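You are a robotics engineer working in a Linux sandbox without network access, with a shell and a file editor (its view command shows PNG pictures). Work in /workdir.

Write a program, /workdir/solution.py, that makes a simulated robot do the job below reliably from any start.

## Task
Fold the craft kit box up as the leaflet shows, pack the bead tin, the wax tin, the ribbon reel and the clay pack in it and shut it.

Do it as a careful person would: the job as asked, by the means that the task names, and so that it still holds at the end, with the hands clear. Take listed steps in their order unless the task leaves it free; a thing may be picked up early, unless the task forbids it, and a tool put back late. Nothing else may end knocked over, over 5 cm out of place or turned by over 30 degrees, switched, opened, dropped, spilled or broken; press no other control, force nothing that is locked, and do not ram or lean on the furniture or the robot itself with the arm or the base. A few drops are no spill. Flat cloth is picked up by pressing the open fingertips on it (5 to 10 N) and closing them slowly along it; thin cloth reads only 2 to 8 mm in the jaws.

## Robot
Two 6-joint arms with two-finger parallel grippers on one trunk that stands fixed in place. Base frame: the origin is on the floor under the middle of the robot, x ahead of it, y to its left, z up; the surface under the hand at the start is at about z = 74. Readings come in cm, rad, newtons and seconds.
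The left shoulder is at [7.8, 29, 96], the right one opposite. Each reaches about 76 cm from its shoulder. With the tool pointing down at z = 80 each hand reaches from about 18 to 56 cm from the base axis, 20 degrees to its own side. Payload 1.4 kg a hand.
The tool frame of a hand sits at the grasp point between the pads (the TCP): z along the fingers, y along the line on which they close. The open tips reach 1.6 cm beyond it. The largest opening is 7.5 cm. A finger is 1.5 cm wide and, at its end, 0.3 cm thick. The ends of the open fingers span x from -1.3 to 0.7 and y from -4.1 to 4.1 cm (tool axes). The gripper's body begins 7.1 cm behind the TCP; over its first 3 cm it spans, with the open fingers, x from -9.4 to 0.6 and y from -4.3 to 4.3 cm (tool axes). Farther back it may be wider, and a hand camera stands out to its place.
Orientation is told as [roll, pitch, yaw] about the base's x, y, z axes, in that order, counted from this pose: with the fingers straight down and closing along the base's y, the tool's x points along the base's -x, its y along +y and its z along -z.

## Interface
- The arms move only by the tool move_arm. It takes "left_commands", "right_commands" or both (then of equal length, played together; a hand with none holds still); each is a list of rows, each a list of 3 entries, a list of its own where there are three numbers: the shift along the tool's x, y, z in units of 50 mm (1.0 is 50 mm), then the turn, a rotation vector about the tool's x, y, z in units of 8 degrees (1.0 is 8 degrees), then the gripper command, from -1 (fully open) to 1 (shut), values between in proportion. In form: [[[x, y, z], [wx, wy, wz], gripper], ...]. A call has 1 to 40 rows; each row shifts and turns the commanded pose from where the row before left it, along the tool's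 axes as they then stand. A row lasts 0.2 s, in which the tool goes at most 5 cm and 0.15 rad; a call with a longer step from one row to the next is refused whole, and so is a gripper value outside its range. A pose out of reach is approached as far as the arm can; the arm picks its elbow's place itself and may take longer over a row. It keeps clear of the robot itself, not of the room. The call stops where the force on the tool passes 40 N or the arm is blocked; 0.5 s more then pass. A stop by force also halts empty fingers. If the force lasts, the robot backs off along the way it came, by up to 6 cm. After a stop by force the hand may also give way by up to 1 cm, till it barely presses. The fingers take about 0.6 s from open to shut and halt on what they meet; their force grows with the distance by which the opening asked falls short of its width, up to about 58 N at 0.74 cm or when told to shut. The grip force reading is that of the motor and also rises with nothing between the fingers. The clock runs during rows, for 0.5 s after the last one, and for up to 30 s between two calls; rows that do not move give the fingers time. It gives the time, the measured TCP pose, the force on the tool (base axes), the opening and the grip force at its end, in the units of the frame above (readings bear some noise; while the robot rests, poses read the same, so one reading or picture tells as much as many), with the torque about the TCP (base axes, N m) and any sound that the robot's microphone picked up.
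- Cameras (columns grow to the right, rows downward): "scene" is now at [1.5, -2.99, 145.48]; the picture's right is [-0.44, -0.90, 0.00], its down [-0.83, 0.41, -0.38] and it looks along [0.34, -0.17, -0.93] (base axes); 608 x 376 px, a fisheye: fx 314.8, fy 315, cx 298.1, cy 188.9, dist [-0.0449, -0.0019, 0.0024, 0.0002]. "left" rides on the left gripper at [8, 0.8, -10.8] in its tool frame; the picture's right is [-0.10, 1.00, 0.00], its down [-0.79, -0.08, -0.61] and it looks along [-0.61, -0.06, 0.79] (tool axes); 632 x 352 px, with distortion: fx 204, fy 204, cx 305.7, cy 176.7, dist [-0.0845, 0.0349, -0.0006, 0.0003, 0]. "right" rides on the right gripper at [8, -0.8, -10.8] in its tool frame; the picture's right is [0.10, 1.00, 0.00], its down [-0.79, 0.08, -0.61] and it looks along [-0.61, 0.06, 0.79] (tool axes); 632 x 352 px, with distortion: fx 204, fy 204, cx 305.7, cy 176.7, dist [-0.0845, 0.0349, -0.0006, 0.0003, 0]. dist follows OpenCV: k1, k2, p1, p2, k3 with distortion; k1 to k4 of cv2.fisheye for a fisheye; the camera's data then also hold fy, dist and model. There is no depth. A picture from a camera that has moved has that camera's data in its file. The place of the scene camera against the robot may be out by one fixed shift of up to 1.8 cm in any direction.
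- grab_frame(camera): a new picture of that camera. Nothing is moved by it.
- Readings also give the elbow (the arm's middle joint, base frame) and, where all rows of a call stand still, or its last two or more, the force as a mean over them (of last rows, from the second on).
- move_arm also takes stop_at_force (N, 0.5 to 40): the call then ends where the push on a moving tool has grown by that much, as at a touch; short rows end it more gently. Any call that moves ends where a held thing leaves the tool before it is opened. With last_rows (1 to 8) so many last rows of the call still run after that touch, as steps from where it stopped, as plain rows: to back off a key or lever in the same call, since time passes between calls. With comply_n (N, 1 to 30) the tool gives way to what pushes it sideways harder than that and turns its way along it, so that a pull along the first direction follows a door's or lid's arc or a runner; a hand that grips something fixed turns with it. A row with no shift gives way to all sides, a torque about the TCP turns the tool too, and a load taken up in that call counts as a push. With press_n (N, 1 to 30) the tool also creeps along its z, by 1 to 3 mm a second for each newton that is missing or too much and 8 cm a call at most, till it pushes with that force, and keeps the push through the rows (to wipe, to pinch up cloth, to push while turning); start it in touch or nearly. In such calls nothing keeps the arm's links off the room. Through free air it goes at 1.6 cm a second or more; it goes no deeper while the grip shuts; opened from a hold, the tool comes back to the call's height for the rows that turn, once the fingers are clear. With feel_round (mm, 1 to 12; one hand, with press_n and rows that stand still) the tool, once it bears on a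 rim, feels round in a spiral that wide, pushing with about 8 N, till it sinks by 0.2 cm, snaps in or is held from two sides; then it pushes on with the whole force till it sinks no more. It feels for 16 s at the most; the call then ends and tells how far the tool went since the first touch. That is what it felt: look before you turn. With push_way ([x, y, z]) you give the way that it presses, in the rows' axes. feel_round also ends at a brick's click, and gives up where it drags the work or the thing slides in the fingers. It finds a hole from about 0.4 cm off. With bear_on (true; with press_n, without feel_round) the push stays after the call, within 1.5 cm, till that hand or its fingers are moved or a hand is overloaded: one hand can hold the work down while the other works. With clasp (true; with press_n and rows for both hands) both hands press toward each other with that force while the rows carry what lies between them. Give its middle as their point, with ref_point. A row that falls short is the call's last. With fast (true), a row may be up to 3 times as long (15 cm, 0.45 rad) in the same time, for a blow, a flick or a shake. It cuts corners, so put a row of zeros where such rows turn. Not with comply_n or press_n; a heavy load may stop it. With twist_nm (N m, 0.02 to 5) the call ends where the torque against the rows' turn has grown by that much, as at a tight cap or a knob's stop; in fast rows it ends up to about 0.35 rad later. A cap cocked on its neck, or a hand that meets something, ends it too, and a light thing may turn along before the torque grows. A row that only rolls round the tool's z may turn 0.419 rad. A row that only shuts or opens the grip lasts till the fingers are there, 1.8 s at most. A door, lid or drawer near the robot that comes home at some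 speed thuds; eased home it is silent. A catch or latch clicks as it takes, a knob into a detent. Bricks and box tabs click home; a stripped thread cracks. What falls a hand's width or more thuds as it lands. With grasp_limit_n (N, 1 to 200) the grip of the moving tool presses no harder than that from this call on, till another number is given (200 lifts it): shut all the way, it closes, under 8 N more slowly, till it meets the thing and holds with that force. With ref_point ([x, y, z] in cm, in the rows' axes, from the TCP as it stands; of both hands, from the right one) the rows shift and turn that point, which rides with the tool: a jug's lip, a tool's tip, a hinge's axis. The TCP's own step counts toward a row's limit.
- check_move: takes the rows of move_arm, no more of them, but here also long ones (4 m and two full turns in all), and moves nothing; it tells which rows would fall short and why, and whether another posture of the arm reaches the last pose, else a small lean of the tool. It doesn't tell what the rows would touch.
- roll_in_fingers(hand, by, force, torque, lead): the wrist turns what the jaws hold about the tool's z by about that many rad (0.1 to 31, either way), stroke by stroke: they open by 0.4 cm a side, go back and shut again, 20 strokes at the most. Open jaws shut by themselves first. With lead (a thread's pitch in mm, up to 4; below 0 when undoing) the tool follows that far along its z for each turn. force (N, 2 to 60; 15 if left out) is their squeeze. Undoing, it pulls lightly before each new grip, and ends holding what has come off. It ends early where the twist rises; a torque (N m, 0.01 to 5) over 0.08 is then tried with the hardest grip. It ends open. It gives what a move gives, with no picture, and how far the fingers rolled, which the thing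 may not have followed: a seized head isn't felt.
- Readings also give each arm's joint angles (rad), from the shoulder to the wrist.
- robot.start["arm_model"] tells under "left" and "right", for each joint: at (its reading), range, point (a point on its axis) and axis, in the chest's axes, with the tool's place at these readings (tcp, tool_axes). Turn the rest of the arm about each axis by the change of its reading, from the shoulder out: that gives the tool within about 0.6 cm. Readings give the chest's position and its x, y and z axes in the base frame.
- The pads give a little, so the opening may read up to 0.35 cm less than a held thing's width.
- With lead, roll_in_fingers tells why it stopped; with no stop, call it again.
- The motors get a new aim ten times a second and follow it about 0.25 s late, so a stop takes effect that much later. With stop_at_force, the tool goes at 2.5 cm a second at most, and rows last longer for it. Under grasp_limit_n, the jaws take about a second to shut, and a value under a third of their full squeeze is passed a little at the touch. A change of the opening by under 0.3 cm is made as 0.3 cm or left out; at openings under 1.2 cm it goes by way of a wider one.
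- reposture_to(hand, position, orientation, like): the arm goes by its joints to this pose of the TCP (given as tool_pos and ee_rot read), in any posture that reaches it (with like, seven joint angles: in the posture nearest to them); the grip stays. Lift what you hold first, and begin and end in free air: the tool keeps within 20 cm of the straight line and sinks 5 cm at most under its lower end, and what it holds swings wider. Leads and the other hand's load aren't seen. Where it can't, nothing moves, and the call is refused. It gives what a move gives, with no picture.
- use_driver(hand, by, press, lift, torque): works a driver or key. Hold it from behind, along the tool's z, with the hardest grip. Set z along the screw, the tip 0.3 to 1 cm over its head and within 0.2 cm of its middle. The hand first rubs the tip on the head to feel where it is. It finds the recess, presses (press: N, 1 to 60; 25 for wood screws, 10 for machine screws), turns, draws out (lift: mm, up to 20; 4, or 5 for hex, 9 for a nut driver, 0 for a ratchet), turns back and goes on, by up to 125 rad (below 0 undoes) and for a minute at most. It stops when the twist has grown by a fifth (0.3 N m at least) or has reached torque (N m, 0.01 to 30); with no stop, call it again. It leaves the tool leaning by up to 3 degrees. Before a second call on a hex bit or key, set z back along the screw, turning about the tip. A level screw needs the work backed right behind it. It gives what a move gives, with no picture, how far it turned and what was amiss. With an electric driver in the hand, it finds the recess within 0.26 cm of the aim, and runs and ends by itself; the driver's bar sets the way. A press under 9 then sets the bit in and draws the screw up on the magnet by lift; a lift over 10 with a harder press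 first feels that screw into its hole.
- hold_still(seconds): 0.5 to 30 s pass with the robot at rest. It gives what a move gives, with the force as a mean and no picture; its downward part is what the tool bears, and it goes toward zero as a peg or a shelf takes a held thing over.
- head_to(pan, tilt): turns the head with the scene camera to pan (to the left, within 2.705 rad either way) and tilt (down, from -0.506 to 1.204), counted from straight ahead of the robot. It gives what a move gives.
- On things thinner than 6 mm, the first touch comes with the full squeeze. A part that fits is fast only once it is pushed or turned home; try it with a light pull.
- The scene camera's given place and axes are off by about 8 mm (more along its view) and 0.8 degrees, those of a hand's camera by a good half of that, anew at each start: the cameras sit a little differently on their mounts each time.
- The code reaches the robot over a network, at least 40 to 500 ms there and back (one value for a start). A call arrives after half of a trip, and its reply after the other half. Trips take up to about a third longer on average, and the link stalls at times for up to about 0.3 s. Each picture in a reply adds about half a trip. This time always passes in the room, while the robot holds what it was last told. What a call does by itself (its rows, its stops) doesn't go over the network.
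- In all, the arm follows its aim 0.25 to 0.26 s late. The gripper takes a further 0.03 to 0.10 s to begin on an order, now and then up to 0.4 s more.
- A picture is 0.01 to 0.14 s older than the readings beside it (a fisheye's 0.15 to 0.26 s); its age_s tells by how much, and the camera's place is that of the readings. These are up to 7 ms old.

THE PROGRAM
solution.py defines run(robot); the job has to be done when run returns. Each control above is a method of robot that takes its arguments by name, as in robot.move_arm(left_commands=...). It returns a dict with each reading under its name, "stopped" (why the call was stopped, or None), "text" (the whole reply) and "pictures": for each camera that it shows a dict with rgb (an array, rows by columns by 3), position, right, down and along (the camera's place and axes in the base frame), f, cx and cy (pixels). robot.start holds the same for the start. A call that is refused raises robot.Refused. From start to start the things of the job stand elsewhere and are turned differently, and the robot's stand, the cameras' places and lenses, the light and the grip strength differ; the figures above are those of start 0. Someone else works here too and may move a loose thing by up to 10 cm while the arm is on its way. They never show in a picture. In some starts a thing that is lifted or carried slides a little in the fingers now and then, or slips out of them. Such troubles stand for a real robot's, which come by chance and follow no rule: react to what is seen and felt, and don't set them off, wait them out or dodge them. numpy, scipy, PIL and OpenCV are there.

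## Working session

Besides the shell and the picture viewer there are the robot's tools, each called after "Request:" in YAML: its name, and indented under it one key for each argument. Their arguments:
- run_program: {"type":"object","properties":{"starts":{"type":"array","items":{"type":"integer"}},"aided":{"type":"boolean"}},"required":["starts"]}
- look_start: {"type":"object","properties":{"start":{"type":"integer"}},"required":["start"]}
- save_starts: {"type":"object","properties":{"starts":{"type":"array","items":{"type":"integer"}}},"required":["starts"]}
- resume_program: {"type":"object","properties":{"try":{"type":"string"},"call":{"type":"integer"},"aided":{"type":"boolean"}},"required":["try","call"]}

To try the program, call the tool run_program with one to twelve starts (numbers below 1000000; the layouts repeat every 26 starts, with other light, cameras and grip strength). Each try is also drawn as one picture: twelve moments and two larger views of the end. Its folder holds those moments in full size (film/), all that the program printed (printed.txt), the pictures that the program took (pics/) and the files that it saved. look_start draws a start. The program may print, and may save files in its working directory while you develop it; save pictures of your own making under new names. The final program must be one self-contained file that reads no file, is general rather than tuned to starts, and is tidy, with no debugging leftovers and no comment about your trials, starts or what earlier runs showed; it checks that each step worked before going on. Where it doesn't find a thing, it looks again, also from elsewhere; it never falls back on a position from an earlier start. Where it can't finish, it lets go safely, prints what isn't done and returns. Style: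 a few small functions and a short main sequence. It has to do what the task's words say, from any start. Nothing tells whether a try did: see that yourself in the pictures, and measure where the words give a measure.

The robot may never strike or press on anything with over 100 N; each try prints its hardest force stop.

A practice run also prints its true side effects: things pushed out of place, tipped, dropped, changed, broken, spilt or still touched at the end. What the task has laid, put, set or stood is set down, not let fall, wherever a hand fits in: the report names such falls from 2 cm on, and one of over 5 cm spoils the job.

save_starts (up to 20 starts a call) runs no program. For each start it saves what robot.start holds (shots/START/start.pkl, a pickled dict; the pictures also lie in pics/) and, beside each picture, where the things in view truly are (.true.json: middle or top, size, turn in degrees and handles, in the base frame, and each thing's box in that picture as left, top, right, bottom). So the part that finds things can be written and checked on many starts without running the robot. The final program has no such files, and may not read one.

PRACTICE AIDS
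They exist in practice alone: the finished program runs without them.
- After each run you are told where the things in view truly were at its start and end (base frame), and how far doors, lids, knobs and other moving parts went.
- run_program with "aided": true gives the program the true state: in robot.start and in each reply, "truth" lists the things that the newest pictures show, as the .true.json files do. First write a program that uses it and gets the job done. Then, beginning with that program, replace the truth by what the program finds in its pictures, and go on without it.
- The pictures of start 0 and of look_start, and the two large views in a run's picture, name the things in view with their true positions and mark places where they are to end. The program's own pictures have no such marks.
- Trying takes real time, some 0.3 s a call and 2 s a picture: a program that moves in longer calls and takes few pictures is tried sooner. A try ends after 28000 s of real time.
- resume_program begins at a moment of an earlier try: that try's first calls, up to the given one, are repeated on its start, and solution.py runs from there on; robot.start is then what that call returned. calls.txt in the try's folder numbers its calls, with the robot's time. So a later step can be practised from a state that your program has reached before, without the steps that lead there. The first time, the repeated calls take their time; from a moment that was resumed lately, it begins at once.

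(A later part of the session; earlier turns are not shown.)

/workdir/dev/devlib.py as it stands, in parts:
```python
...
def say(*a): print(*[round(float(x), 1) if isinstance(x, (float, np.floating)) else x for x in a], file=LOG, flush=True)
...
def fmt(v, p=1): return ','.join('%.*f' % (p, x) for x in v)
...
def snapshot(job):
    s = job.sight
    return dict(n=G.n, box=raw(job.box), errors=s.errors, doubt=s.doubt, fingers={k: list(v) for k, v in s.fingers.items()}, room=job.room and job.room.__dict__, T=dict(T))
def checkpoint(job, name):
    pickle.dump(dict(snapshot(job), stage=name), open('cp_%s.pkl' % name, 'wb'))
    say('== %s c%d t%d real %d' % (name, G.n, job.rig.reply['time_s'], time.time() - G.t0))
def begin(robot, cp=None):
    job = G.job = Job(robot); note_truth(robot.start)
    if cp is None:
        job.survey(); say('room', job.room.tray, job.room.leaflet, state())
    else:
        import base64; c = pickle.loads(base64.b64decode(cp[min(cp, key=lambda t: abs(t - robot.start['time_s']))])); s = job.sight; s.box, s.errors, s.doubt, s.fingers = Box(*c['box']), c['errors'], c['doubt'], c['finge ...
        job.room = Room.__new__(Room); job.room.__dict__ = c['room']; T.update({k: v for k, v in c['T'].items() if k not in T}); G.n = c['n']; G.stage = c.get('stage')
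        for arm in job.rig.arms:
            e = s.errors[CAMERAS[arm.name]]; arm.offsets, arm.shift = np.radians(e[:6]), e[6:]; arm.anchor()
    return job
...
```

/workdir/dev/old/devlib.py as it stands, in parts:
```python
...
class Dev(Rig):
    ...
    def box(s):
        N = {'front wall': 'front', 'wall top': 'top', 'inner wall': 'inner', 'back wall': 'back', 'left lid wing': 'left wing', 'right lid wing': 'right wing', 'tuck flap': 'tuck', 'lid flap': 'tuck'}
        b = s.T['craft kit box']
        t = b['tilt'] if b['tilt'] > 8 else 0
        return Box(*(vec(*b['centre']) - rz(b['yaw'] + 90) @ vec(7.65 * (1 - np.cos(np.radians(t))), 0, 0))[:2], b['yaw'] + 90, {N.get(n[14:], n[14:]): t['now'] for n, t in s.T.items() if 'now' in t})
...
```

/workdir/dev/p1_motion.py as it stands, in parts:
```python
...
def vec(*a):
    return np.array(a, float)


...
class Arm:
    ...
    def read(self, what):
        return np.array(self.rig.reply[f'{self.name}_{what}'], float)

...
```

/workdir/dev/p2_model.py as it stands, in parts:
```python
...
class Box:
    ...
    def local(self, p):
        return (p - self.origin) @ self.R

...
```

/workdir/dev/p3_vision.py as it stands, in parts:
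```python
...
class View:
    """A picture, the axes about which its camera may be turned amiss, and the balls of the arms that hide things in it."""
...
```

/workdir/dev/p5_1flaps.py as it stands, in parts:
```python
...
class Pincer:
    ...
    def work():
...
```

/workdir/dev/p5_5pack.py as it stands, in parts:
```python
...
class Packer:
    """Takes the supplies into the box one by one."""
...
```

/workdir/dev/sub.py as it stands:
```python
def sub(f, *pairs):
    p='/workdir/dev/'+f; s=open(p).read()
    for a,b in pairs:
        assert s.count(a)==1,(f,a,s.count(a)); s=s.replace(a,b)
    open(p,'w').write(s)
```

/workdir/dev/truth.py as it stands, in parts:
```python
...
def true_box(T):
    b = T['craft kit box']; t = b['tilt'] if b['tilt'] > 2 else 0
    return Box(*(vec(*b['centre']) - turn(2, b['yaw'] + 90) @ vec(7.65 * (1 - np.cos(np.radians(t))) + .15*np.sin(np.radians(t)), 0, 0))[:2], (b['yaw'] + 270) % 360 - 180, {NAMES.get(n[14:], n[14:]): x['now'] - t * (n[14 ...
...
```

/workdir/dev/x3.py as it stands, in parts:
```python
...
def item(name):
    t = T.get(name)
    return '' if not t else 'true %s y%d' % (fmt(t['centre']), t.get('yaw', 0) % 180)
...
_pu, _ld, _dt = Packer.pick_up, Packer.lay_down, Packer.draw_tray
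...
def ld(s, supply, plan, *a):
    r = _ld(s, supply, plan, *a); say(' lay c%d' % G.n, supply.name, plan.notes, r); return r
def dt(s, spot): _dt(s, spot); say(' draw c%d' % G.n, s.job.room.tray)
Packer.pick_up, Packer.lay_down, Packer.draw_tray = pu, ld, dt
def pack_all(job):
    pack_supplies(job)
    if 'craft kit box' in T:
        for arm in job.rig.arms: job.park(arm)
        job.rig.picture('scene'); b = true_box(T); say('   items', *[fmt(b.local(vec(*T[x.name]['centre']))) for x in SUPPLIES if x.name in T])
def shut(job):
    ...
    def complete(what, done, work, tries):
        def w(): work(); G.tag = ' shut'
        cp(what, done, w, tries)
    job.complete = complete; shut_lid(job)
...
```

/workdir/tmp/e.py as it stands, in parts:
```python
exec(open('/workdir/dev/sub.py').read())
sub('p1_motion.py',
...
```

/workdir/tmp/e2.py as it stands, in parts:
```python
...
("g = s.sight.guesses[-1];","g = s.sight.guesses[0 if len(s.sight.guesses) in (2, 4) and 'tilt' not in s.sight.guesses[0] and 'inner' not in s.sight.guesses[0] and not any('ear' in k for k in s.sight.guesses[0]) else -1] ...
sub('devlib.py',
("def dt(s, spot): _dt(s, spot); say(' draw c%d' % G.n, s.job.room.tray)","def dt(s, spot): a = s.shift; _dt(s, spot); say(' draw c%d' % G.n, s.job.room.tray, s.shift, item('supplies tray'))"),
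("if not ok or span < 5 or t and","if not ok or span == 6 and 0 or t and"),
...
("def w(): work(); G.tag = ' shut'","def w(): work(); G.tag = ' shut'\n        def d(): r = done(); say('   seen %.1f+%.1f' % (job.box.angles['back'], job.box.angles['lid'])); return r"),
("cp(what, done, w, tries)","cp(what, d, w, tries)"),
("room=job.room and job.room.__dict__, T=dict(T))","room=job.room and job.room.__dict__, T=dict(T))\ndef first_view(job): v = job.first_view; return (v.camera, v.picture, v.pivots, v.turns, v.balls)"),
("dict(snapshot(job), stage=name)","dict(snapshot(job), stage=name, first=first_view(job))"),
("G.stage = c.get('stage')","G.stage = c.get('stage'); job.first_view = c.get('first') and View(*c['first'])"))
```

```bash
cd /workdir; cat dev/p5_2ears.py dev/p5_3front.py dev/p5_4back.py
```

```text
# ---------------------------------------------------------------- the ears

# Each ear with its side (1 left) and its end of the box (1 back).
EARS = {'left front ear': (1, -1), 'left back ear': (1, 1), 'right back ear': (-1, 1), 'right front ear': (-1, -1)}


def leant(towards, degrees):
    return Rotation.from_rotvec(np.cross(Z, towards) * np.radians(degrees)).as_matrix()


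@lru_cache
def ear_sweeps(s, e):
    """The shut fingers push an ear round by its foot; pushed higher up, it would tip its wall in and jam."""
    angles = np.radians([0, 25, 50, 75, 100, 125])
    outward = np.array([(e * np.sin(a), s * np.cos(a), 0) for a in angles])
    path = [vec(e * (7.32 + 4 * np.cos(a)), s * (8.9 - 3.2 * np.sin(a)), 1.7 + 0.8 * np.sin(min(a, 1.57))) for a in angles] + 0.6 * outward
    start, blade = path[0] + 2.8 * outward[0], np.array(list(product((-0.8, 3.6), (-1.25, 1.25), [3.6])))
    spots = [(start + 6 * Z, 0, 0), (start, 0, 0), *zip(path, range(6), (0, 3, 4, 4, 4, 3)), (path[3], 3, 0), (path[2], 2, 0), (path[2] + 6 * Z, 2, 0)]
    options = []
    for leans in ((0, 0), (15, 0), (30, 0), (15, 15), (30, 15), (30, 30)):
        leaning = np.array([leant(n, lean) for n, lean in zip(outward, np.interp(angles, (0.9, 1.8), leans))])
        for spin, (pitch, heading) in product(range(0, 360, 30), [(0, 0), *product((15, 30), range(0, 360, 60))]):
            R = leaning @ pose(pitch, yaw=spin - heading, heading=heading)
            ahead = np.maximum(-np.einsum('aij,bj,ai->ab', R, blade, outward).min(1), 0)
            if (cost := ahead @ (18, 18, 12, 3, 1, 8) + 0.1 * (sum(leans) + pitch)) < 30:
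                options.append((cost, [Box(0, 0, 0).way(at, R[i], 0, -push * outward[i]) for at, i, push in spots], (spin, pitch, heading, leans)))
    return Moves(options)


@lru_cache
def ear_presses(s, e):
    """The open jaws slide along the side wall and shut the ear against it, so that it springs back to a right angle."""
    outline = np.array([(x, 0, h) for h in np.arange(0, 5, 0.25) for x in (-1, 1 + h)])
    steps = [(-4, 3.6, 6.4, 8), (-4, 3.6, 6.4, 1.7), (0, 3.6, 6.4, 1.6), (2.4, 3.3, 5.6, 1.5), (3.6, 2.4, 3.4, 1.5), (4.5, 1.5, 1.9, 1.5),
             (5, 1.35, 1.5, 1.5), (3, 3, 4.6, 1.5), (-1, 3.6, 6, 1.5), (-2, 3.6, 6, 8)]
    options = []
    for flip, pitch in product((0, 180), range(-40, 41, 10)):
        edge = outline @ pose(pitch, yaw=flip).T
        lead = (-e * edge[edge[:, 2] < 3.1, 0]).max()
        options.append((4 * lead, [Box(0, 0, 0).way(vec(e * (7.32 - along + lead), s * (8.8 - inside + width / 2), z), pose(pitch, yaw=flip), width)
                                   for along, inside, width, z in steps], (flip, pitch)))
    return Moves(options)


def push_ear(job, ear, plan, guesses):
    ways = job.approach(plan, alone=False)
    job.sight.expect(guesses=[{ear: a} for a in guesses], place=0.4, **{ear: 9, SIDES[EARS[ear][0]]: 3})
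    plan.arm.go(*ways[:7], still=2 * (ways[0].width > 0), grasp_limit_n=200)
    plan.arm.go(*ways[7:])
    job.look(plan.arm)


def ear_parts(box, ear):
    s, e = EARS[ear]
    return [ear_sweeps(s, e)] * bool(box.angles[ear] <= 45) + [ear_presses(s, e)], wall_grips(box.moved(), [-s], (-3, 0, 3), (5, 20), push=12)


def fold_ear(job, ear):
    def work():
        parts, grips = ear_parts(job.box, ear)
        hold, *plans = job.arrange(*parts, helper=grips)
        job.take(hold)
        if job.box.angles[ear] <= 45:
            push_ear(job, ear, plans[0], range(-10, 90, 15))
        if job.box.angles[ear] > 45:
            push_ear(job, ear, plans[-1], range(40, 110, 15))
            job.overfolds[ear] += 1
        else:
            parts[0].shun(plans[0])
        job.let_go(hold.arm)
        job.sight.expect(place=0.4, **{SIDES[hold.notes[0]]: 3})

    job.complete(f'the {ear} is not folded in', lambda: job.box.angles[ear] >= 84 - 4 * job.overfolds[ear], work, 6)


def fold_ears(job):
    ears = [ear for ear in EARS if job.box.angles[ear] < 84 - 4 * job.overfolds[ear] or not job.overfolds[ear]]
    while ears:
        ears.sort(key=lambda ear: -share_out(job.rig, job.room, job.box, *ear_parts(job.box, ear))[0])
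        fold_ear(job, ears.pop())


# ---------------------------------------------------------------- the front: wall, top and inner wall

TILT = 18
CHAIN = 'front', 'top', 'inner'
# The box's tilt, the three creases, where the finger bears on the inner wall, the share of the hand's lean, its opening, its push and lift.
RAISE = [(18, -3, 5, 4, 17.7, 1, 0, 1.5, 1), (18, 12, 5, 4, 17.7, 1, 0, 1.5, 1.2), (18, 28, 5, 4, 17.7, 1, 0, 1.5, 1),
         (14, 44, 5, 4, 17.7, 1, 0, 1.5, 0.5), (9, 58, 5, 4, 17.7, 1, 0, 1.5, 0), (0, 75, 8, 5, 16.2, 1, 0, 2, 0)]
ROLL = [(0, 91, 10, 8, 16.4, 1, 0, 3, 0), (0, 91, 30, 8, 16.4, 1, 3, 4, 0), (0, 91, 50, 8, 16.4, 1, 6, 4, 0), (0, 91, 70, 8, 16.4, 1, 6.5, 4, 0),
        (0, 91, 88, 8, 16.4, 0.8, 6, 4, 0), (0, 91, 92, 28, 16.4, 0.5, 4.4, 5, 0), (0, 91, 92, 50, 16.3, 0.3, 3.4, 5, 0)]
# The creases as they may come to rest.
SPRUNG = [dict(zip(CHAIN, angles)) for angles in ((0, 0, 0), (25, 5, 5), (50, 10, 3), (52, 45, 2), (18, 50, 30), (52, 57, 36), (90, 80, 100))]


class Roller:
    """Jaws across the front: one finger lifts the three panels by their edge and rolls them over the ears.

    If they are curled from an earlier try, the other finger lifts the front wall."""

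    def __init__(self, box, flip, v, slant, lean):
        self.box, self.flip, self.v, self.slant, self.lean = box, flip, v, slant, lean
        self.now = np.array([box.angles[panel] for panel in CHAIN])
        self.curled = self.now[1:].sum() > 68

    def hand(self, lean):
        return turn(1, -lean) @ turn(0, self.slant) @ turn(2, 90 * self.flip)

    def bearing(self, tilt, front, top, inner, r, share, width, push, lift):
        angles = np.maximum((front, top, inner), self.now - 4)
        shape = self.box.folded(tilt, **dict(zip(CHAIN, angles)))
        off = vec(-0.6, -0.8 * self.flip, -0.5) if r > 17 else finger(width, -self.flip)
        return shape.way(shape.on('inner', -r, self.v, -CARD / 2), self.hand(share * self.lean + tilt), width,
                         shape.frame('inner')[0] @ vec(lift, 0, push), off)

    def propping(self, front, r, lean, width, push):
        shape = self.box.folded(front=front)
        return shape.way(shape.on('front', -r, self.v, -CARD / 2), self.hand(lean), width, (push, 0, 0), finger(width, self.flip))

    def raising(self):
        """The box's tilts and the hand's ways while the front comes up."""
        front = self.now[0]
        if self.curled:
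            steps = (-0.3, 0), (0.3, 2), (0.7, 3), (1, 4)
            tilts, ways = [0] * 4, [self.propping(max(front + (91 - front) * t, 10), 11.3, 48, OPEN, push) for t, push in steps]
        else:
            rows = RAISE if front < 25 else [(0, a, 0, 0, *RAISE[4][4:]) for a in np.linspace(front, max(front, 62), 3)] + RAISE[5:]
            tilts, ways = [row[0] for row in rows], [self.bearing(*row) for row in rows]
        back, under = (2.5, 0) if self.curled else (4.2, 2)
        lead = [ways[0]._replace(at=ways[0].at + self.box.R @ vec(-u, 0, z), force=np.zeros(3)) for u, z in ((back, 6), (back, -under), (0.5, -under))]
        return tilts, lead + ways

    def rolling(self):
        ways = [self.bearing(*row) for row in ROLL]
        return [self.propping(91, 11.3, 45, 5.2, 4), self.propping(91, 10.2, 26, 4.7, 4)] + ways[-2:] if self.curled else ways

    def astride(self, lean, width, z=1.8, push=0):
        return self.box.way(vec(-7.8 + width / 2, self.v, z), self.hand(lean), width, (0, 0, -push))


def rollers(box):
    options = []
    for flip, v, slant, lean in product((1, -1), (0, -3, 3), range(-30, 41, 10), (30, 20)):
        roller = Roller(box, flip, v, slant, lean)
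        ways = roller.raising()[1] + roller.rolling() + [roller.astride(-4, 1)]
        options.append((abs(v) + (30 - lean) / 2 + abs(slant - 15 * flip) / 5, ways, (flip, v, slant, lean)))
    return Moves(options)


def raise_front(job, holder, worker, roller):
    """One hand tips the box's front up, so that the other gets under the edge, and then holds the box down."""
    grip, (tilts, ways) = holder.way._replace(force=np.zeros(3)), roller.raising()
    held = [carried(grip, roller.box, roller.box.folded(tilt)) for tilt in tilts]
    holder.go(grip, held[0])
    worker.go(*ways[:3])
    job.rig.play({holder: held, worker: ways[3:]}, step=0.7)
    holder.go(grip._replace(force=-18 * Z))
    job.sight.expect(guesses=[dict(front=88 if roller.curled else 70, top=roller.now[1] + 6), {}], place=0.7, front=8, top=5, inner=5)
    job.look(worker, holder)
    if job.box.angles['front'] < 40:
        raise Halted('the front has not come up')
    roller.box = roller.box.moved(job.box.x, job.box.y, job.box.yaw)


def roll_over(arm, roller):
    extra = np.zeros(3)
    for way in roller.rolling():
        arm.go(way._replace(force=way.force + 0.7 * extra), grasp_limit_n=20)
        arm.insist()
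        extra = arm.way.force - way.force


def lock(arm, roller):
    """Squeezes the double wall and rocks it, till the tabs ride over the floor into their slots."""
    for _ in range(3):
        with suppress(Slipped):
            arm.go(roller.astride(6, min(arm.way.width, 3.4), 1.2), roller.astride(6, 2.2, 1.2), still=2, grasp_limit_n=200)
            break
    if arm.width() > 3:
        raise Halted('the inner wall has not come down')
    for lean in (12, 15, 18):
        arm.go(roller.astride(6, 1.8)._replace(width=0), still=2, grasp_limit_n=200)
        arm.go(roller.astride(lean, 1.5)._replace(width=0), step=0.5)
        arm.go(roller.astride(-4, 1.1, push=4)._replace(width=0), step=0.5)
        if arm.width() < 1.05:
            break


def right_side_wall(job, s, arm):
    """Pinches a side upright, where the crease's friction then keeps it, so that its ears stand level."""
    plan = wall_grips(job.box.moved(), [s], (-3, 0, 3), (-4,)).best([arm], [job.box], job.room)
    if plan.cost < 100:
        job.take(plan)
        job.let_go(arm)


def roll_front(job):
    if job.box.angles['front'] < 25:
        fold_ears(job)
    shape = job.box.moved()
    passed = [shape.folded(front=91, top=top, inner=8) for top in (10, 30, 50, 70)]
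    hold, roll = job.arrange(rollers(shape), helper=wall_grips(shape, SIDES, (2, 3.5, 5), (0,), 18, [(0, [TILT])], passed))
    right_side_wall(job, -hold.notes[0], roll.arm)
    job.take(hold)
    job.approach(roll, alone=False)
    roller = Roller(job.box, *roll.notes)
    try:
        raise_front(job, hold.arm, roll.arm, roller)
        roll_over(roll.arm, roller)
        lock(roll.arm, roller)
    finally:
        job.sight.expect(guesses=SPRUNG, place=1, front=8, top=10, inner=10)
    job.let_go(roll.arm)
    job.let_go(hold.arm)


def presses(u):
    """Shut fingers press down at the height of the walls."""
    return Moves([(abs(v) / 2 + abs(pitch) / 4 + abs(askew) / 8,
                   [Box(0, 0, 0).way(vec(u, v, z), pose(pitch, yaw=flip, heading=askew), 0, (0, 0, -push))
                    for z, push in ((10, 0), (6.5, 0), (5.1, 18), (6, 0), (10, 0))], None)
                  for v, pitch, flip, askew in product((0, -4, 4), (-15, 0, 15), (0, 180), range(-45, 46, 15))])


def press(job, plan, **expected):
    ways = job.approach(plan)
    job.sight.expect(place=0.4, **expected)
    plan.arm.go(*ways[:3], still=3)
    plan.arm.go(*ways[3:], step=2)


def seat_tabs(job):
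    """Presses on the top of the double wall, so that the tabs click home."""
    job.overfolds['top'] += 1
    press(job, *job.arrange(presses(-7.1)), guesses=SPRUNG[-2:], front=3, top=5, inner=5)


def fold_front(job):
    up = lambda: job.box.angles['front'] > 80
    job.complete('the front wall is not locked', lambda: up() and (job.rig.clicks > 1 or job.overfolds['top'] > 2),
                 lambda: seat_tabs(job) if up() else roll_front(job), 8)


# ---------------------------------------------------------------- the back

def tip(job, courses, outcomes):
    """Pinches a side and tips the box about the crease of its back wall, while the lid stays on the table."""
    plan, = job.arrange(wall_grips(job.box.moved(), SIDES, (-3, 0, 3), (0,), courses=courses), shapes=[job.box.folded(0)])
    job.take(plan)
    box, grip = job.box, plan.arm.way
    job.sight.expect(guesses=outcomes, place=1.2, tilt=6, back=6)
    plan.arm.go(*(carried(grip, box, box.folded(tilt))._replace(force=-3 * Z) for tilt in plan.notes[2]))
    job.let_go(plan.arm)


def crease_back(job):
    """The back is folded to a right angle, or nearly so where the hand has no room for that."""
    courses = [(2 * (88 - top), (10, 20, 30, 45, 60, top - 8, top, 60, top - 48)) for top in (88, 80, 72)]
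    outcomes = [dict(tilt=0, back=0), dict(tilt=0, back=28), dict(tilt=32, back=0)]
    job.complete('the back wall is not creased', lambda: job.box.tilt + job.box.angles['back'] > 15, lambda: tip(job, courses, outcomes), 4)


def set_down(job):
    job.complete('the box is not on its base', lambda: job.box.tilt < 8, lambda: tip(job, [(0, (20, 10, 0))], rests(job.box)[::-1]), 4)
```

```bash
cd /workdir; cat dev/p5_5pack.py dev/p5_6shut.py dev/p6_main.py
```

```text
# ---------------------------------------------------------------- packing

# A supply's hue beside the tray's grey (log of red over green and of green over blue), how far down its flank has that hue,
# its length and width, and the grip that it bears.
Supply = namedtuple('Supply', 'name hue flank length width grip')
SUPPLIES = [Supply('bead tin', (0, 0), 0, 4.8, 4.8, 12), Supply('wax tin', (0.18, 0.56), 1.6, 4.2, 4.2, 12),
            Supply('ribbon reel', (0.6, -0.18), 0, 4.6, 4.6, 10), Supply('clay pack', (0.43, 0.34), 1.6, 5.6, 3.8, 5)]
SLOTS = [(3.6, 3.4), (3.6, -3.4), (-2.2, 3.4), (-2.2, -3.4)]
CELL, DRAW = 0.2, 4.0


def grid(half):
    return np.dstack(np.meshgrid(*[np.arange(-half, half + CELL / 2, CELL)] * 2, 0)[:3])


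def stencil(supply, yaw, slant):
    """Weights that add up the supply's top and flank, as seen at this slant, and take off a band round them."""
    u, v, _ = np.moveaxis(np.abs([(grid(6) + depth * slant) @ turn(2, yaw) for depth in np.linspace(0, supply.flank, 3)]), -1, 0)
    out = np.hypot(u, v) - supply.width / 2 if supply.length == supply.width else np.maximum(u - supply.length / 2, v - supply.width / 2)
    inside, band = out.min(0) < -0.1, np.abs(out.min(0) - 0.5) < 0.5
    return (inside / inside.sum() - band / band.sum()).astype(np.float32)


def tray_grey(view, tray, box):
    """The log of the commonest hue on the tray's floor, if enough of that is seen."""
    floor = put(tray, np.array(list(product(range(-9, 10), range(-9, 10), [TABLE + 0.4]))))[None]
    colours = np.log(view.sample(floor, view.rgb)[view.sample(floor, view.unhidden(box.rim())) > 0.9] + 10)
    alike = np.linalg.norm(np.diff(colours)[:, None] - np.diff(colours), axis=-1) < 0.08
    return np.median(colours[alike[alike.sum(1).argmax()]], 0) if len(colours) > 80 else None


def find_supply(view, grey, supply, around, span):
    """How clearly a supply shows near a place, and a frame that lies where and as it does."""
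    points = grid(span + 4) + vec(around.x, around.y, TABLE + 2.2)
    red, green, blue = np.moveaxis(np.log(view.sample(points, cv2.GaussianBlur(view.rgb, (0, 0), 0.7)) + 10) - grey, -1, 0)
    tolerance = 0.33 if any(supply.hue) else np.minimum(0.03 + (red + green + blue) / 5, 0.3)
    like = np.clip(tolerance - np.hypot(red - green - supply.hue[0], green - blue - supply.hue[1]), 0, 0.22).astype(np.float32)
    for operation, size in ((cv2.MORPH_CLOSE, 9), (cv2.MORPH_TOPHAT, 37)):
        like = cv2.morphologyEx(like, operation, cv2.getStructuringElement(cv2.MORPH_ELLIPSE, (size, size)))
    like *= view.sample(points, view.unhidden(margin=-0.3))
    yaws = range(0, 180 if supply.length > supply.width else 1, 10)
    slant = np.clip((around.origin - view.eye) / (view.eye[2] - TABLE - 1.3), -1.3, 1.3) * (1, 1, 0)
    scores = np.array([cv2.filter2D(like, -1, stencil(supply, yaw, slant)) for yaw in yaws]) * (np.linalg.norm(grid(span + 4), axis=-1) < span)
    turned, *cell = np.unravel_index(scores.argmax(), scores.shape)
    return scores.max(), Box(*points[tuple(cell)][:2], yaws[turned])


def beside(points, spots):
    """How far points are from supplies that lie at these spots."""
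    return np.min([np.maximum(np.hypot(points[..., 0] - x, points[..., 1] - y) - 2.5, points[..., 2] - TABLE - 2.2) for x, y in [(0, 999), *spots]], 0)


def astride(u, v, z, pitch, heading, width, push=0):
    """Jaws round a supply that lies at u, v, their ends so far over its ground."""
    x = np.interp(pitch, (-30, 0, 45), (-1.3, -0.5, 0.7))
    low = max((corner - x) * np.sin(np.radians(pitch)) for corner in (-1.3, 0.7))
    return Box(0, 0, 0).way(vec(u, v, z + low + 0.35), pose(pitch, heading=heading), width, (0, 0, -push), vec(x, 0, 1.6))


def pickings(supply, avoid):
    """From a place with a good view down to a supply, and up again."""
    options, oblong = [], supply.length > supply.width
    for heading, (pitch, short) in product(range(0, 360, 15), [*product((-25, -12, 0, 10, 20, 30, 38, 45), [0]), *[(45, 1)] * oblong]):
        askew, endwise = oblong * abs((heading + 45) % 90 - 45), oblong and 45 < heading % 180 < 135
        if askew + short <= 15 * (not endwise):
            back = -turn(2, heading)[:2, 0]
            ways = [astride(*max(pitch - 20, 0) / 4 * back, 8 + max(pitch, 0) / 10, min(pitch, 32), heading, OPEN)]
            ways += [astride(*(short + z * max(pitch, 0) / 130) * back, z, pitch, heading, OPEN, push) for z, push in ((4, 0), (0, 2.5), (4, 0))]
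            options.append((abs(pitch - 10) / 4 + askew + 12 * endwise + 15 * short, ways, (pitch, supply.length if endwise else supply.width)))
    return Moves(options, avoid, tray=False)


def layings(box, supply, pick, free):
    """From above the box down to a free slot, and up again; the hand is pitched much as it was when it took the supply."""
    (held, size), options = pick.notes, []
    headings = [a for a in range(0, 360, 15) if supply.length == supply.width or abs((a + 45) % 90 - 45) <= 15]
    for slot, heading, pitch in product(free, headings, held + np.arange(-24, 17, 8)):
        steps = (8, 0, 0), (0, 0, 3), (0, size + 1, 1), (8, size + 1, 0)
        askew = (supply.length > supply.width) * (heading % 90 > 0)
        depth = supply.length if (heading % 180 in (0, 15, 165)) == (size == supply.width) else supply.width
        cost = abs(pitch - held) ** 2 / 30 + 8 * askew + 5 * ((supply.width > 4.5) == (slot[0] < 0)) + 3 * (depth > 5)
        options.append((cost, [astride(*slot, z, pitch, heading, width, push) for z, width, push in steps], slot))
    return Moves(options, lambda balls: np.minimum(box.distance(balls, WALLS), beside(balls, set(SLOTS) - set(free))), sides=(pick.arm.side,))


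def tray_hooks(heading, far):
    """Shut fingers inside the tray's rim draw it against this heading."""
    rim = 9.8 / np.abs(turn(2, heading)[:2, 0]).max()
    steps = (2, 9, 0, 0), (2, 0, 0, 3), (0, 0, 1.5, 3), (-far, 0, 3, 3), (1 - far, 1, 0, 0), (1 - far, 6, 0, 0)
    return Moves([(pitch / 4, [astride(*(inside - rim) * turn(2, heading)[:2, 0], z, pitch, heading, 0)._replace(force=turn(2, heading) @ vec(-pull, 0, -push))
                               for inside, z, pull, push in steps], None) for pitch in (15, 25, 35)], tray=False)


class Packer:
    """Takes the supplies into the box one by one."""

    def __init__(self, job):
        self.job, self.rig, self.greys, self.free, self.tries = job, job.rig, {}, list(SLOTS), Counter()
        self.spots, self.shift = dict.fromkeys(SUPPLIES, Box(*job.room.tray)), np.zeros(3)

    def sighted(self, view, supply, span):
        """Looks for a supply round where it was; tells whether it is there."""
        if (grey := tray_grey(view, self.job.room.tray, self.job.box)) is not None:
            self.greys[view.camera] = grey
        grey = self.greys.get(view.camera, self.greys.get('scene'))
        score, spot = find_supply(view, grey, supply, self.spots[supply], span) if grey is not None else (0, None)
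        if score > 0.08:
            self.spots[supply] = spot
        return score > 0.08

    def seek(self, supplies):
        """Finds supplies with one camera after the other, ever farther from where they were."""
        for arm in self.rig.arms:
            self.job.park(arm)
        for span, camera in product((10, 18, 32), ('scene', 'right', 'left')):
            view = self.job.sight.view(camera)
            if not (supplies := [supply for supply in supplies if not self.sighted(view, supply, span)]):
                return
        raise Failed(f'the {supplies[0].name} was not found')

    def picks(self, supply):
        """The good plans for taking a supply, one for each arm and pitch, the cheapest first."""
        spot, box = self.spots[supply], self.job.box
        others = [(other.x, other.y) for other in self.spots.values() if other is not spot]
        others += [box.world((*slot, 0))[:2] for slot in SLOTS if slot not in self.free]
        world = lambda balls: spot.world(balls - TABLE * Z)
        moves = pickings(supply, lambda balls: np.minimum(box.distance(world(balls), WALLS), beside(world(balls), others)))
        plans = sorted((plan.crowded() for arm in self.rig.arms for plan in moves.plans(arm, [spot], self.job.room, 40)), key=lambda plan: plan.cost)
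        return [plan for i, plan in enumerate(plans)
                if plan.cost < plans[0].cost + 20 and not any(other.arm is plan.arm and other.notes == plan.notes for other in plans[:i])]

    def plan_carry(self, supply, picks):
        """The pick that goes best with laying the supply into the box, and the plan for that."""
        box, shape = self.job.box, self.job.box.moved()
        lays = [layings(shape, supply, pick, self.free) for pick in picks]
        costs = [pick.cost + min(lay.best([pick.arm], [box], self.job.room).cost, 30 + max(20 - pick.notes[0], 0)) for pick, lay in zip(picks, lays)]
        spread = shape.folded(front=0, back=0, **dict.fromkeys(SIDES.values(), 0))
        return picks[np.argmin(costs)], *self.job.arrange(lays[np.argmin(costs)], shapes=[spread], content=20)

    def track_tray(self):
        """Sees where the tray is, and how far that is from where it stood at first."""
        job = self.job
        views = job.first_view.correct(job.sight.errors[CAMERAS['scene']]), job.sight.view('scene')
        start, now = (find_tray(view, job.room.tray[:, None] + np.outer((7.5, 7.5, 18), (-1, 1))) for view in views)
        if start is not None and now is not None:
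            job.room.tray, self.shift = now, (now - start) * (1, 1, 0)

    def draw_tray(self, spot):
        """Draws the tray a little nearer, to bring its far corner within reach; it has to stay near its place."""
        room, arm = self.job.room, min(self.rig.arms, key=lambda arm: np.hypot(spot.x - 6, spot.y - 30 * arm.side))
        heading = np.degrees(np.arctan2(spot.y - 30 * arm.side, spot.x - 6))
        self.track_tray()
        away, aside, _ = self.shift @ turn(2, heading)
        far = away + np.sqrt(max(DRAW ** 2 - aside ** 2, 0))
        self.tries['draw'] += 1
        if far > 0.6:
            plan = tray_hooks(heading - room.tray[2], far + 0.4 * (self.tries['draw'] - 1)).best([arm], [Box(*room.tray)], room)
            self.job.travel(arm, plan.at(Box(*room.tray))[0]._replace(width=OPEN))
            if (tray := find_tray(self.job.sight.view(arm.name), room.tray[:, None] + np.outer((3, 3, 9), (-1, 1)))) is not None:
                room.tray = tray
            arm.go(*plan.at(Box(*room.tray)), step=0.8)
            room.tray, self.shift = (place - far * turn(2, heading)[:, 0] for place in (room.tray, self.shift))

    def pick_up(self, supply, plan):
        """Looks from close by and takes a supply; gives the ways that led to it, or None if it has moved or is missed."""
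        arm, before = plan.arm, self.spots[supply]
        self.job.travel(arm, plan.at(before)[0])
        if not self.sighted(self.job.sight.view(arm.name), supply, 3):
            self.tries['look', supply] += 1
            if self.tries['look', supply] % 3:
                return None
        spot = self.spots[supply]
        turned = (spot.yaw - before.yaw + 90) % 180 - 90
        if abs(turned) > 30:
            return None
        _, *ways = plan.at(Box(spot.x, spot.y, before.yaw + turned))
        arm.go(ways[0], step=1.3)
        arm.descend(ways[1])
        if not self.holds(arm, supply, plan.notes[1]):
            return self.job.let_go(arm)
        return ways

    def holds(self, arm, supply, size):
        arm.grip(0, supply.grip, still=4)
        return abs(arm.width() - size) < 0.8

    def lay_down(self, supply, plan, size, source):
        """Tells whether the supply has got into its slot; if it cannot, it is put back."""
        arm = plan.arm
        for attempt in range(3):
            with suppress(Halted):
                arm.go(lifted(source[2]._replace(width=0) if attempt == 0 else arm.way, 4), step=1.3)
                _, down, opened, up = self.job.approach(plan, berth=3.5)
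                arm.descend(down)
                if arm.miss()[2] > -1.2 - 0.4 * attempt and arm.width() > size - 0.8:
                    arm.go(opened._replace(at=arm.way.at), step=9, still=2)
                    arm.go(up, step=1.5)
                    return True
            if not self.holds(arm, supply, size):
                self.spots[supply] = Box(*arm.point()[:2], 0)
                return False
        self.job.travel(arm, source[0]._replace(width=0), berth=3.5)
        arm.go(source[1]._replace(width=0), source[1], source[2])
        return False

    def carry(self, supply, picks):
        """Tells whether a supply was laid into the box, and sees where it has come to lie."""
        job, (pick, lay) = self.job, self.plan_carry(supply, picks)
        job.park(self.rig.other(pick.arm))
        if not (source := self.pick_up(supply, pick)) or not self.lay_down(supply, lay, pick.notes[1], source):
            return False
        self.tries['lay', supply] += 1
        job.park(pick.arm)
        job.sight.expect(place=0.5)
        job.look()
        self.spots[supply] = Box(*job.box.world((*lay.notes, 0))[:2], job.box.yaw + 90)
        self.sighted(job.sight.view('scene'), supply, 6)
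        return True

    def slot_of(self, supply):
        """The slot that a supply lies in well enough: clear of the other slots and of where the tuck goes."""
        spot, lays = self.spots[supply], self.tries['lay', supply]
        at = self.job.box.local(spot.origin)[:2]
        slot = min(self.free, key=lambda slot: np.linalg.norm(at - slot))
        depth = supply.width + (supply.length - supply.width) * abs(np.cos(np.radians(spot.yaw - self.job.box.yaw)))
        well = np.linalg.norm(at - slot) < 1.5 + 0.4 * lays and at[0] - depth / 2 > -5.8
        return slot if np.abs(at).max() < 7 and (well or lays > 2 or self.picks(supply)[0].cost > 60) else None

    def pack(self, supply):
        for _ in range(14):
            if slot := self.slot_of(supply):
                return self.free.remove(slot)
            spot, picks = self.spots[supply], self.picks(supply)
            far = np.hypot(spot.x - 6, abs(spot.y) - 30) > 61 and np.abs(within(self.job.room.tray, spot.origin)).max() < 10
            try:
                if picks[0].cost > 35 and far and self.tries['draw'] < 4:
                    self.draw_tray(spot)
                elif picks[0].cost > 500:
                    raise Failed(f'the {supply.name} is out of reach')
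                elif self.carry(supply, picks):
                    continue
            except Halted:
                self.job.withdraw()
            self.seek(self.spots)
        raise Failed(f'the {supply.name} is not packed')


def pack_supplies(job):
    packer = Packer(job)
    packer.seek(SUPPLIES)
    while packer.spots:
        supply = min(packer.spots, key=lambda supply: packer.picks(supply)[0].cost - 4 * (supply.length - supply.width))
        packer.pack(supply)
        del packer.spots[supply]
    job.room.heap = 0.5


# ---------------------------------------------------------------- shutting the lid

# The creases of the back and of the lid, how far from its crease the lid is pushed (beyond 14: by its edge), and how hard.
SWING = [(45, 0, 15, 0.3), (60, 1, 15, 0.5), (75, 3, 15, 0.8), (88, 6, 15, 1), (90, 18, 11.5, 1.5), (90, 32, 9, 2), (90, 45, 7, 2.5), (90, 58, 7, 3)]
HOME = [(90, 81, 11, 0), (90, 90, 11, 14)]
# The creases of the lid and of the tuck, and the pushes on them: the tuck is bent, and then goes down behind the front wall.
TUCK_IN = [(58, 42, 3, 0), (58, 52, 3, 1.5), (58, 68, 3, 3), (59, 85, 3.5, 4.5), (61, 106, 4, 5),
           (66, 108, 4, 5), (72, 108, 5, 5), (77, 106, 12, 5), (83, 106, 16, 4)]
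BENDING, LOWERING = slice(-11, -6), slice(-7, -2)
# The corners of the shut fingers at their end and a little behind it.
END, FLANK = (np.array(list(product((x, 0.7), (-y, y), [z]))) for x, y, z in ((-1.3, 0.3, 1.6), (-3.7, 0.85, -0.8)))


def swing(box):
    """The rows of SWING from where the lid stands."""
    back, lid = box.angles['back'], box.angles['lid']
    rows = [(max(row[0], back), max(row[1], min(lid, 58)), *row[2:]) for row in SWING if sum(row[:2]) > min(back + lid + 5, 140)]
    return [(back, lid, rows[0][2], 0)] + rows


def lid_push(R, shape, r, push, drag=0):
    """The flank of the shut fingers pushes the lid by its edge or its tuck, or their end pushes its face and drags it forward."""
    at, axes = shape.on('lid', 12.45 + min(r, 14.3), 0, -CARD / 2), shape.frame('lid')[0]
    corners, towards = (FLANK, vec(-1, 0, 0)) if r > 14 else (END, axes[:, 2])
    if r > 14:
        u, _, z = shape.on('tuck', 30.8, 0) - at
        at[0] += max(u + z * overhang(R), 0)
    return Box(0, 0, 0).way(at, R, 0, axes @ (drag, 0, push), corners[np.argmax(corners @ (R @ DOWN).T @ towards)])


def overhang(R):
    return 0.23 * abs(R[0, 1]) - R[0, 2] / R[2, 2]


def lid_pushes(box):
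    """The drag on the lid keeps the box from sliding off under the push on the tuck."""
    rows = swing(box) + [(90, lid, 7, push, against / 2) for lid, _, push, against in TUCK_IN[:1] * 2 + TUCK_IN] + HOME
    shapes, options = [(box.folded(back=back, lid=lid), *rest) for back, lid, *rest in rows], []
    for heading, pitch, first, last in product(range(-90, 91, 30), (-12, 0, 12, 24), (-15, 0, 15), (0, 12, 24)):
        turns = turn(1, np.interp([sum(row[:2]) for row in rows], (45, 130), (first, last))) @ pose(pitch, heading=heading)
        ways = [lid_push(R, *shape) for shape, R in zip(shapes, turns)]
        start = ways[0]._replace(at=ways[0].at + vec(2.5, 0, 0))
        cost = 60 * max(overhang(turns[0]) - 0.25, 0) + 0.15 * (abs(pitch) + abs(last - 12))
        options.append((cost, [start._replace(at=start.at + 8 * Z), start] + ways, (heading, pitch, first, last)))
    return Moves(options)


def tuck_guides(box):
    """Shut fingers keep the box from sliding while the lid swings up, and then steer the tuck in behind the front wall."""
    edges = [(box.folded(back=90, lid=lid, tuck=tuck).on('tuck', 30.8, 0, -CARD / 2), push) for lid, tuck, _, push in TUCK_IN]
    aside = (-12, edges[0][0][2] - 2, 22, 0)
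    steps = [(-11, 11, 22, 0), (-10, 3.6, 35, 0)] + [(-8.2, 3.6, 35, 0)] * len(swing(box)) + [(-12, 4, 35, 0), aside]
    steps += [(min(u - 0.3, -5.7), max(z - 2, 5.2), 22, push) for (u, _, z), push in edges] + [aside] * len(HOME)
    return Moves([(abs(slant) / 5, [box.way(vec(u, 0, z), turn(1, -lean) @ turn(0, slant) @ turn(2, 90 * flip), 0, (push, 0, 0))
                                    for u, z, lean, push in steps], (flip, slant)) for flip, slant in product((1, -1), range(-30, 31, 10))], abreast=True)


def swing_up(job, guide, push):
    guide.arm.go(*job.approach(guide)[1:3], grasp_limit_n=200)
    push.arm.go(*job.approach(push, alone=False)[1:BENDING.start])
    job.sight.expect(job.box.folded(back=90, lid=58), place=0.6, back=3, lid=4, tuck=8)
    job.look(guide.arm, push.arm)


def tuck_in(job, guide, push):
    """The tuck is in when the lid goes down; if it stays high, the tuck stands on the wall and is bent again."""
    guiding, pushing, part = guide.at(job.box), push.at(job.box), BENDING
    guide.arm.go(*guiding[part.start - 2:part.start])
    for _ in range(3):
        job.rig.play({guide.arm: guiding[part], push.arm: pushing[part]}, step=0.7)
        job.sight.expect(job.box.folded(back=90, lid=61, tuck=102), place=0.7, lid=4, tuck=8)
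        job.look(guide.arm, push.arm)
        guiding, part = guide.at(job.box), slice(LOWERING.start, LOWERING.start + 1)
        more = 1.5 * np.clip((guiding[part][0].at - guide.arm.point()) @ job.box.R[:, 0], 0, 1.5) * job.box.R[:, 0]
        job.rig.play({guide.arm: [way._replace(force=way.force + more) for way in guiding[LOWERING]], push.arm: pushing[LOWERING]}, step=0.7)
        if push.arm.miss()[2] > -0.6:
            return
    push.arm.go(pushing[BENDING.start])
    raise Halted('the tuck does not go in')


def press_home(job, guide, push):
    """The lid is let go between two presses, in case the tuck has caught on a supply."""
    free = guide.arm.way._replace(force=np.zeros(3))
    job.rig.play({guide.arm: [free], push.arm: [push.arm.way._replace(force=-16 * Z)]})
    guide.arm.go(guide.at(job.box)[-1])
    push.arm.go(lifted(push.arm.way, 0), lifted(push.arm.way, 6.8))
    job.sight.expect(job.box.folded(back=88, lid=86, tuck=90), place=1, back=2, lid=4, tuck=4)
    job.look(guide.arm, push.arm)
    push.arm.go(*push.at(job.box)[-len(HOME):], still=3)
    push.arm.go(lifted(push.arm.way, 0), lifted(push.arm.way, 14))


def close_lid(job):
    """The box is given room behind it, since it slides that way under the push on the tuck."""
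    shape = job.box.moved()
    plans = job.arrange(lid_pushes(shape), helper=tuck_guides(shape), shapes=[shape.folded(back=0, lid=90, tuck=0)])
    try:
        for stage in (swing_up, tuck_in, press_home):
            stage(job, *plans)
    finally:
        job.sight.expect(guesses=[dict(back=55, lid=50, tuck=60), dict(back=90, lid=75, tuck=100), dict(back=87, lid=91, tuck=88)],
                         place=0.8, back=3, lid=6, tuck=6)


def shut_lid(job):
    def press_lid():
        job.overfolds['lid'] += 1
        press(job, presses(-4.5).best(job.rig.arms, [job.box], job.room), lid=4, tuck=4)

    angle = lambda: job.box.angles['back'] + job.box.angles['lid']
    job.complete('the lid is not shut', lambda: angle() > 178 - 2 * job.overfolds['lid'], lambda: press_lid() if angle() > 167 else close_lid(job), 7)
    for arm in job.rig.arms:
        job.park(arm)


def run(robot):
    job = Job(robot)
    try:
        job.survey()
        raise_flaps(job, SIDES.values(), 86)
        fold_ears(job)
        fold_front(job)
        crease_back(job)
        fold_lid_flaps(job)
        set_down(job)
        pack_supplies(job)
        shut_lid(job)
    except (Failed, Halted) as trouble:
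        print(f'The job is not done: {trouble}; the steps after that were left out.')
        if job.room:
            job.withdraw()
```

```bash
cd /workdir; python3 - <<'EOF'
exec(open('/workdir/dev/sub.py').read())
sub('x3.py',
("def dt(s, spot): _dt(s, spot); say(' draw c%d' % G.n, s.job.room.tray)","def dt(s, spot): a = s.shift; _dt(s, spot); say(' draw c%d' % G.n, s.job.room.tray, s.shift, item('supplies tray'))"),
("say(' lay c%d' % G.n, supply.name, plan.notes, r); return r","say(' lay c%d' % G.n, supply.name, plan.notes, r); return r\n_so = Packer.slot_of\ndef so(s, supply):\n    r = _so(s, supply); at = s.job.box.local(s.spots[supply].origin)[:2]\n    if np.abs(at).max() < 9: say('   lies', fmt(at), r, supply.name in T and fmt(true_box(T).local(vec(*T[supply.name]['centre']))))\n    return r\nPacker.slot_of = so"),
("def w(): work(); G.tag = ' shut'","def w(): work(); G.tag = ' shut'\n        def d(): r = done(); say('   seen %.1f+%.1f' % (job.box.angles['back'], job.box.angles['lid'])); return r"),
("cp(what, done, w, tries)","cp(what, d, w, tries)"))
sub('devlib.py',
("room=job.room and job.room.__dict__, T=dict(T))","room=job.room and job.room.__dict__, T=dict(T))\ndef first_view(job): v = job.first_view; return (v.camera, v.picture, v.pivots, v.turns, v.balls)"),
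("dict(snapshot(job), stage=name)","dict(snapshot(job), stage=name, first=first_view(job))"),
("G.stage = c.get('stage')","G.stage = c.get('stage'); job.first_view = c.get('first') and View(*c['first'])"))
EOF
cat dev/vt.py dev/truth.py; ls; ls -d */ ; ls -t tmp | head -20; cat dev/logs.sh
```

```text
import glob,pickle,sys,time,json
for f in sorted(glob.glob('/workdir/dev/p[0-5]_*.py')): exec(compile(open(f).read(),f,'exec'))
exec(open('/workdir/dev/truth.py').read())
class Replay(Rig):
    def __init__(s, r): s.reply = r; s.clicks = 0; s.arms = s.left, s.right = Arm(s, 'left'), Arm(s, 'right')
    def picture(s, camera): return s.P if hasattr(s, 'P') else s.reply['pictures'][camera]
    def at(s, shot): s.reply, s.P = shot['r'], shot['P']; return shot['camera']
def start(st): return pickle.load(open(f'/workdir/shots/{st}/start.pkl','rb'))
LAY=pickle.load(open('/workdir/tmp/lay.pkl','rb'))
def sheet(ims, cols, f='tmp/a.png'):
    h, w = ims[0].shape[:2]; ims = [cv2.resize(i, (w, h)) for i in ims]; ims += [ims[0] * 0] * (-len(ims) % cols)
    cv2.imwrite(f, np.vstack([np.hstack(ims[i:i + cols]) for i in range(0, len(ims), cols)]))
def shots(r): return pickle.load(open(f'/workdir/runs/{r}/shots.pkl', 'rb'))
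def views_of(s): return [View(*v[:4], np.vstack([np.pad(h, ((0, len(RADII) - len(h)), (0, 0)), constant_values=999) for h in np.split(v[4], 2)])) for v in s['views']]
def sight_of(s):
    g = Sight(type('R', (), dict(arms=()))); g.box, g.errors, g.doubt = Box(*s['pre'][0]), *s['pre'][1:]; g.guesses = s['guesses']; return g
np.set_printoptions(legacy="1.25", precision=1, suppress=True, linewidth=200)
NAMES = {'front wall': 'front', 'wall top': 'top', 'inner wall': 'inner', 'back wall': 'back', 'left lid wing': 'left wing', 'right lid wing': 'right wing', 'lid flap': 'tuck'}
SHORT = {'front': 'F', 'top': 'T', 'inner': 'I', 'right side': 'RS', 'left side': 'LS', 'right front ear': 'rfe', 'left front ear': 'lfe', 'right back ear': 'rbe', 'left back ear': 'lbe', 'back': 'B', 'lid': 'L', 'left wing': 'lw', 'tuck': 'tk', 'right wing': 'rw', 'base': 'b'}
def true_box(T):
    b = T['craft kit box']; t = b['tilt'] if b['tilt'] > 2 else 0
    return Box(*(vec(*b['centre']) - turn(2, b['yaw'] + 90) @ vec(7.65 * (1 - np.cos(np.radians(t))) + .15*np.sin(np.radians(t)), 0, 0))[:2], (b['yaw'] + 270) % 360 - 180, {NAMES.get(n[14:], n[14:]): x['now'] - t * (n[14:] == 'back wall') for n, x in T.items() if 'now' in x}, t)
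def draw(box, view, k=1, text=''):
    im = cv2.resize(view.picture['rgb'][..., ::-1], None, fx=k, fy=k, interpolation=cv2.INTER_CUBIC)
    pts, out, panel, rim = seen_edges(box.frames(), view)
    for p, r in zip(view.pixels(pts), rim): cv2.circle(im, tuple(int(x) for x in np.round(((p + .5) * k - .5) * 8)), 7, (255, 0, 0) if r else (0, 200, 0), -1, cv2.LINE_AA, 3)
    cv2.putText(im, text, (5, 20), 0, .6, (0, 255, 0), 2); return im
__pycache__
dev
pics
runs
shots
solution.py
start0
tmp
__pycache__/
dev/
pics/
runs/
shots/
start0/
tmp/
m.png
t.py
whole.txt
e2.py
e.py
hue6.py
hue5.py
a.png
hue4.py
hue3.py
hue2.py
hue.py
t6.py
t5.py
m1.txt
m2.txt
t4.py
mwhole.txt
e1.py
t3.py
#!/bin/bash
# logs.sh [run number] : logs of all starts of a run
cd /workdir; n=${1:-$(ls runs | tail -1 | cut -c1-3)}
for d in runs/${n}_*; do echo "##### $d"; cut -c1-${2:-220} $d/log.txt; grep -A12 Traceback $d/printed.txt | tail -6; done; date
```

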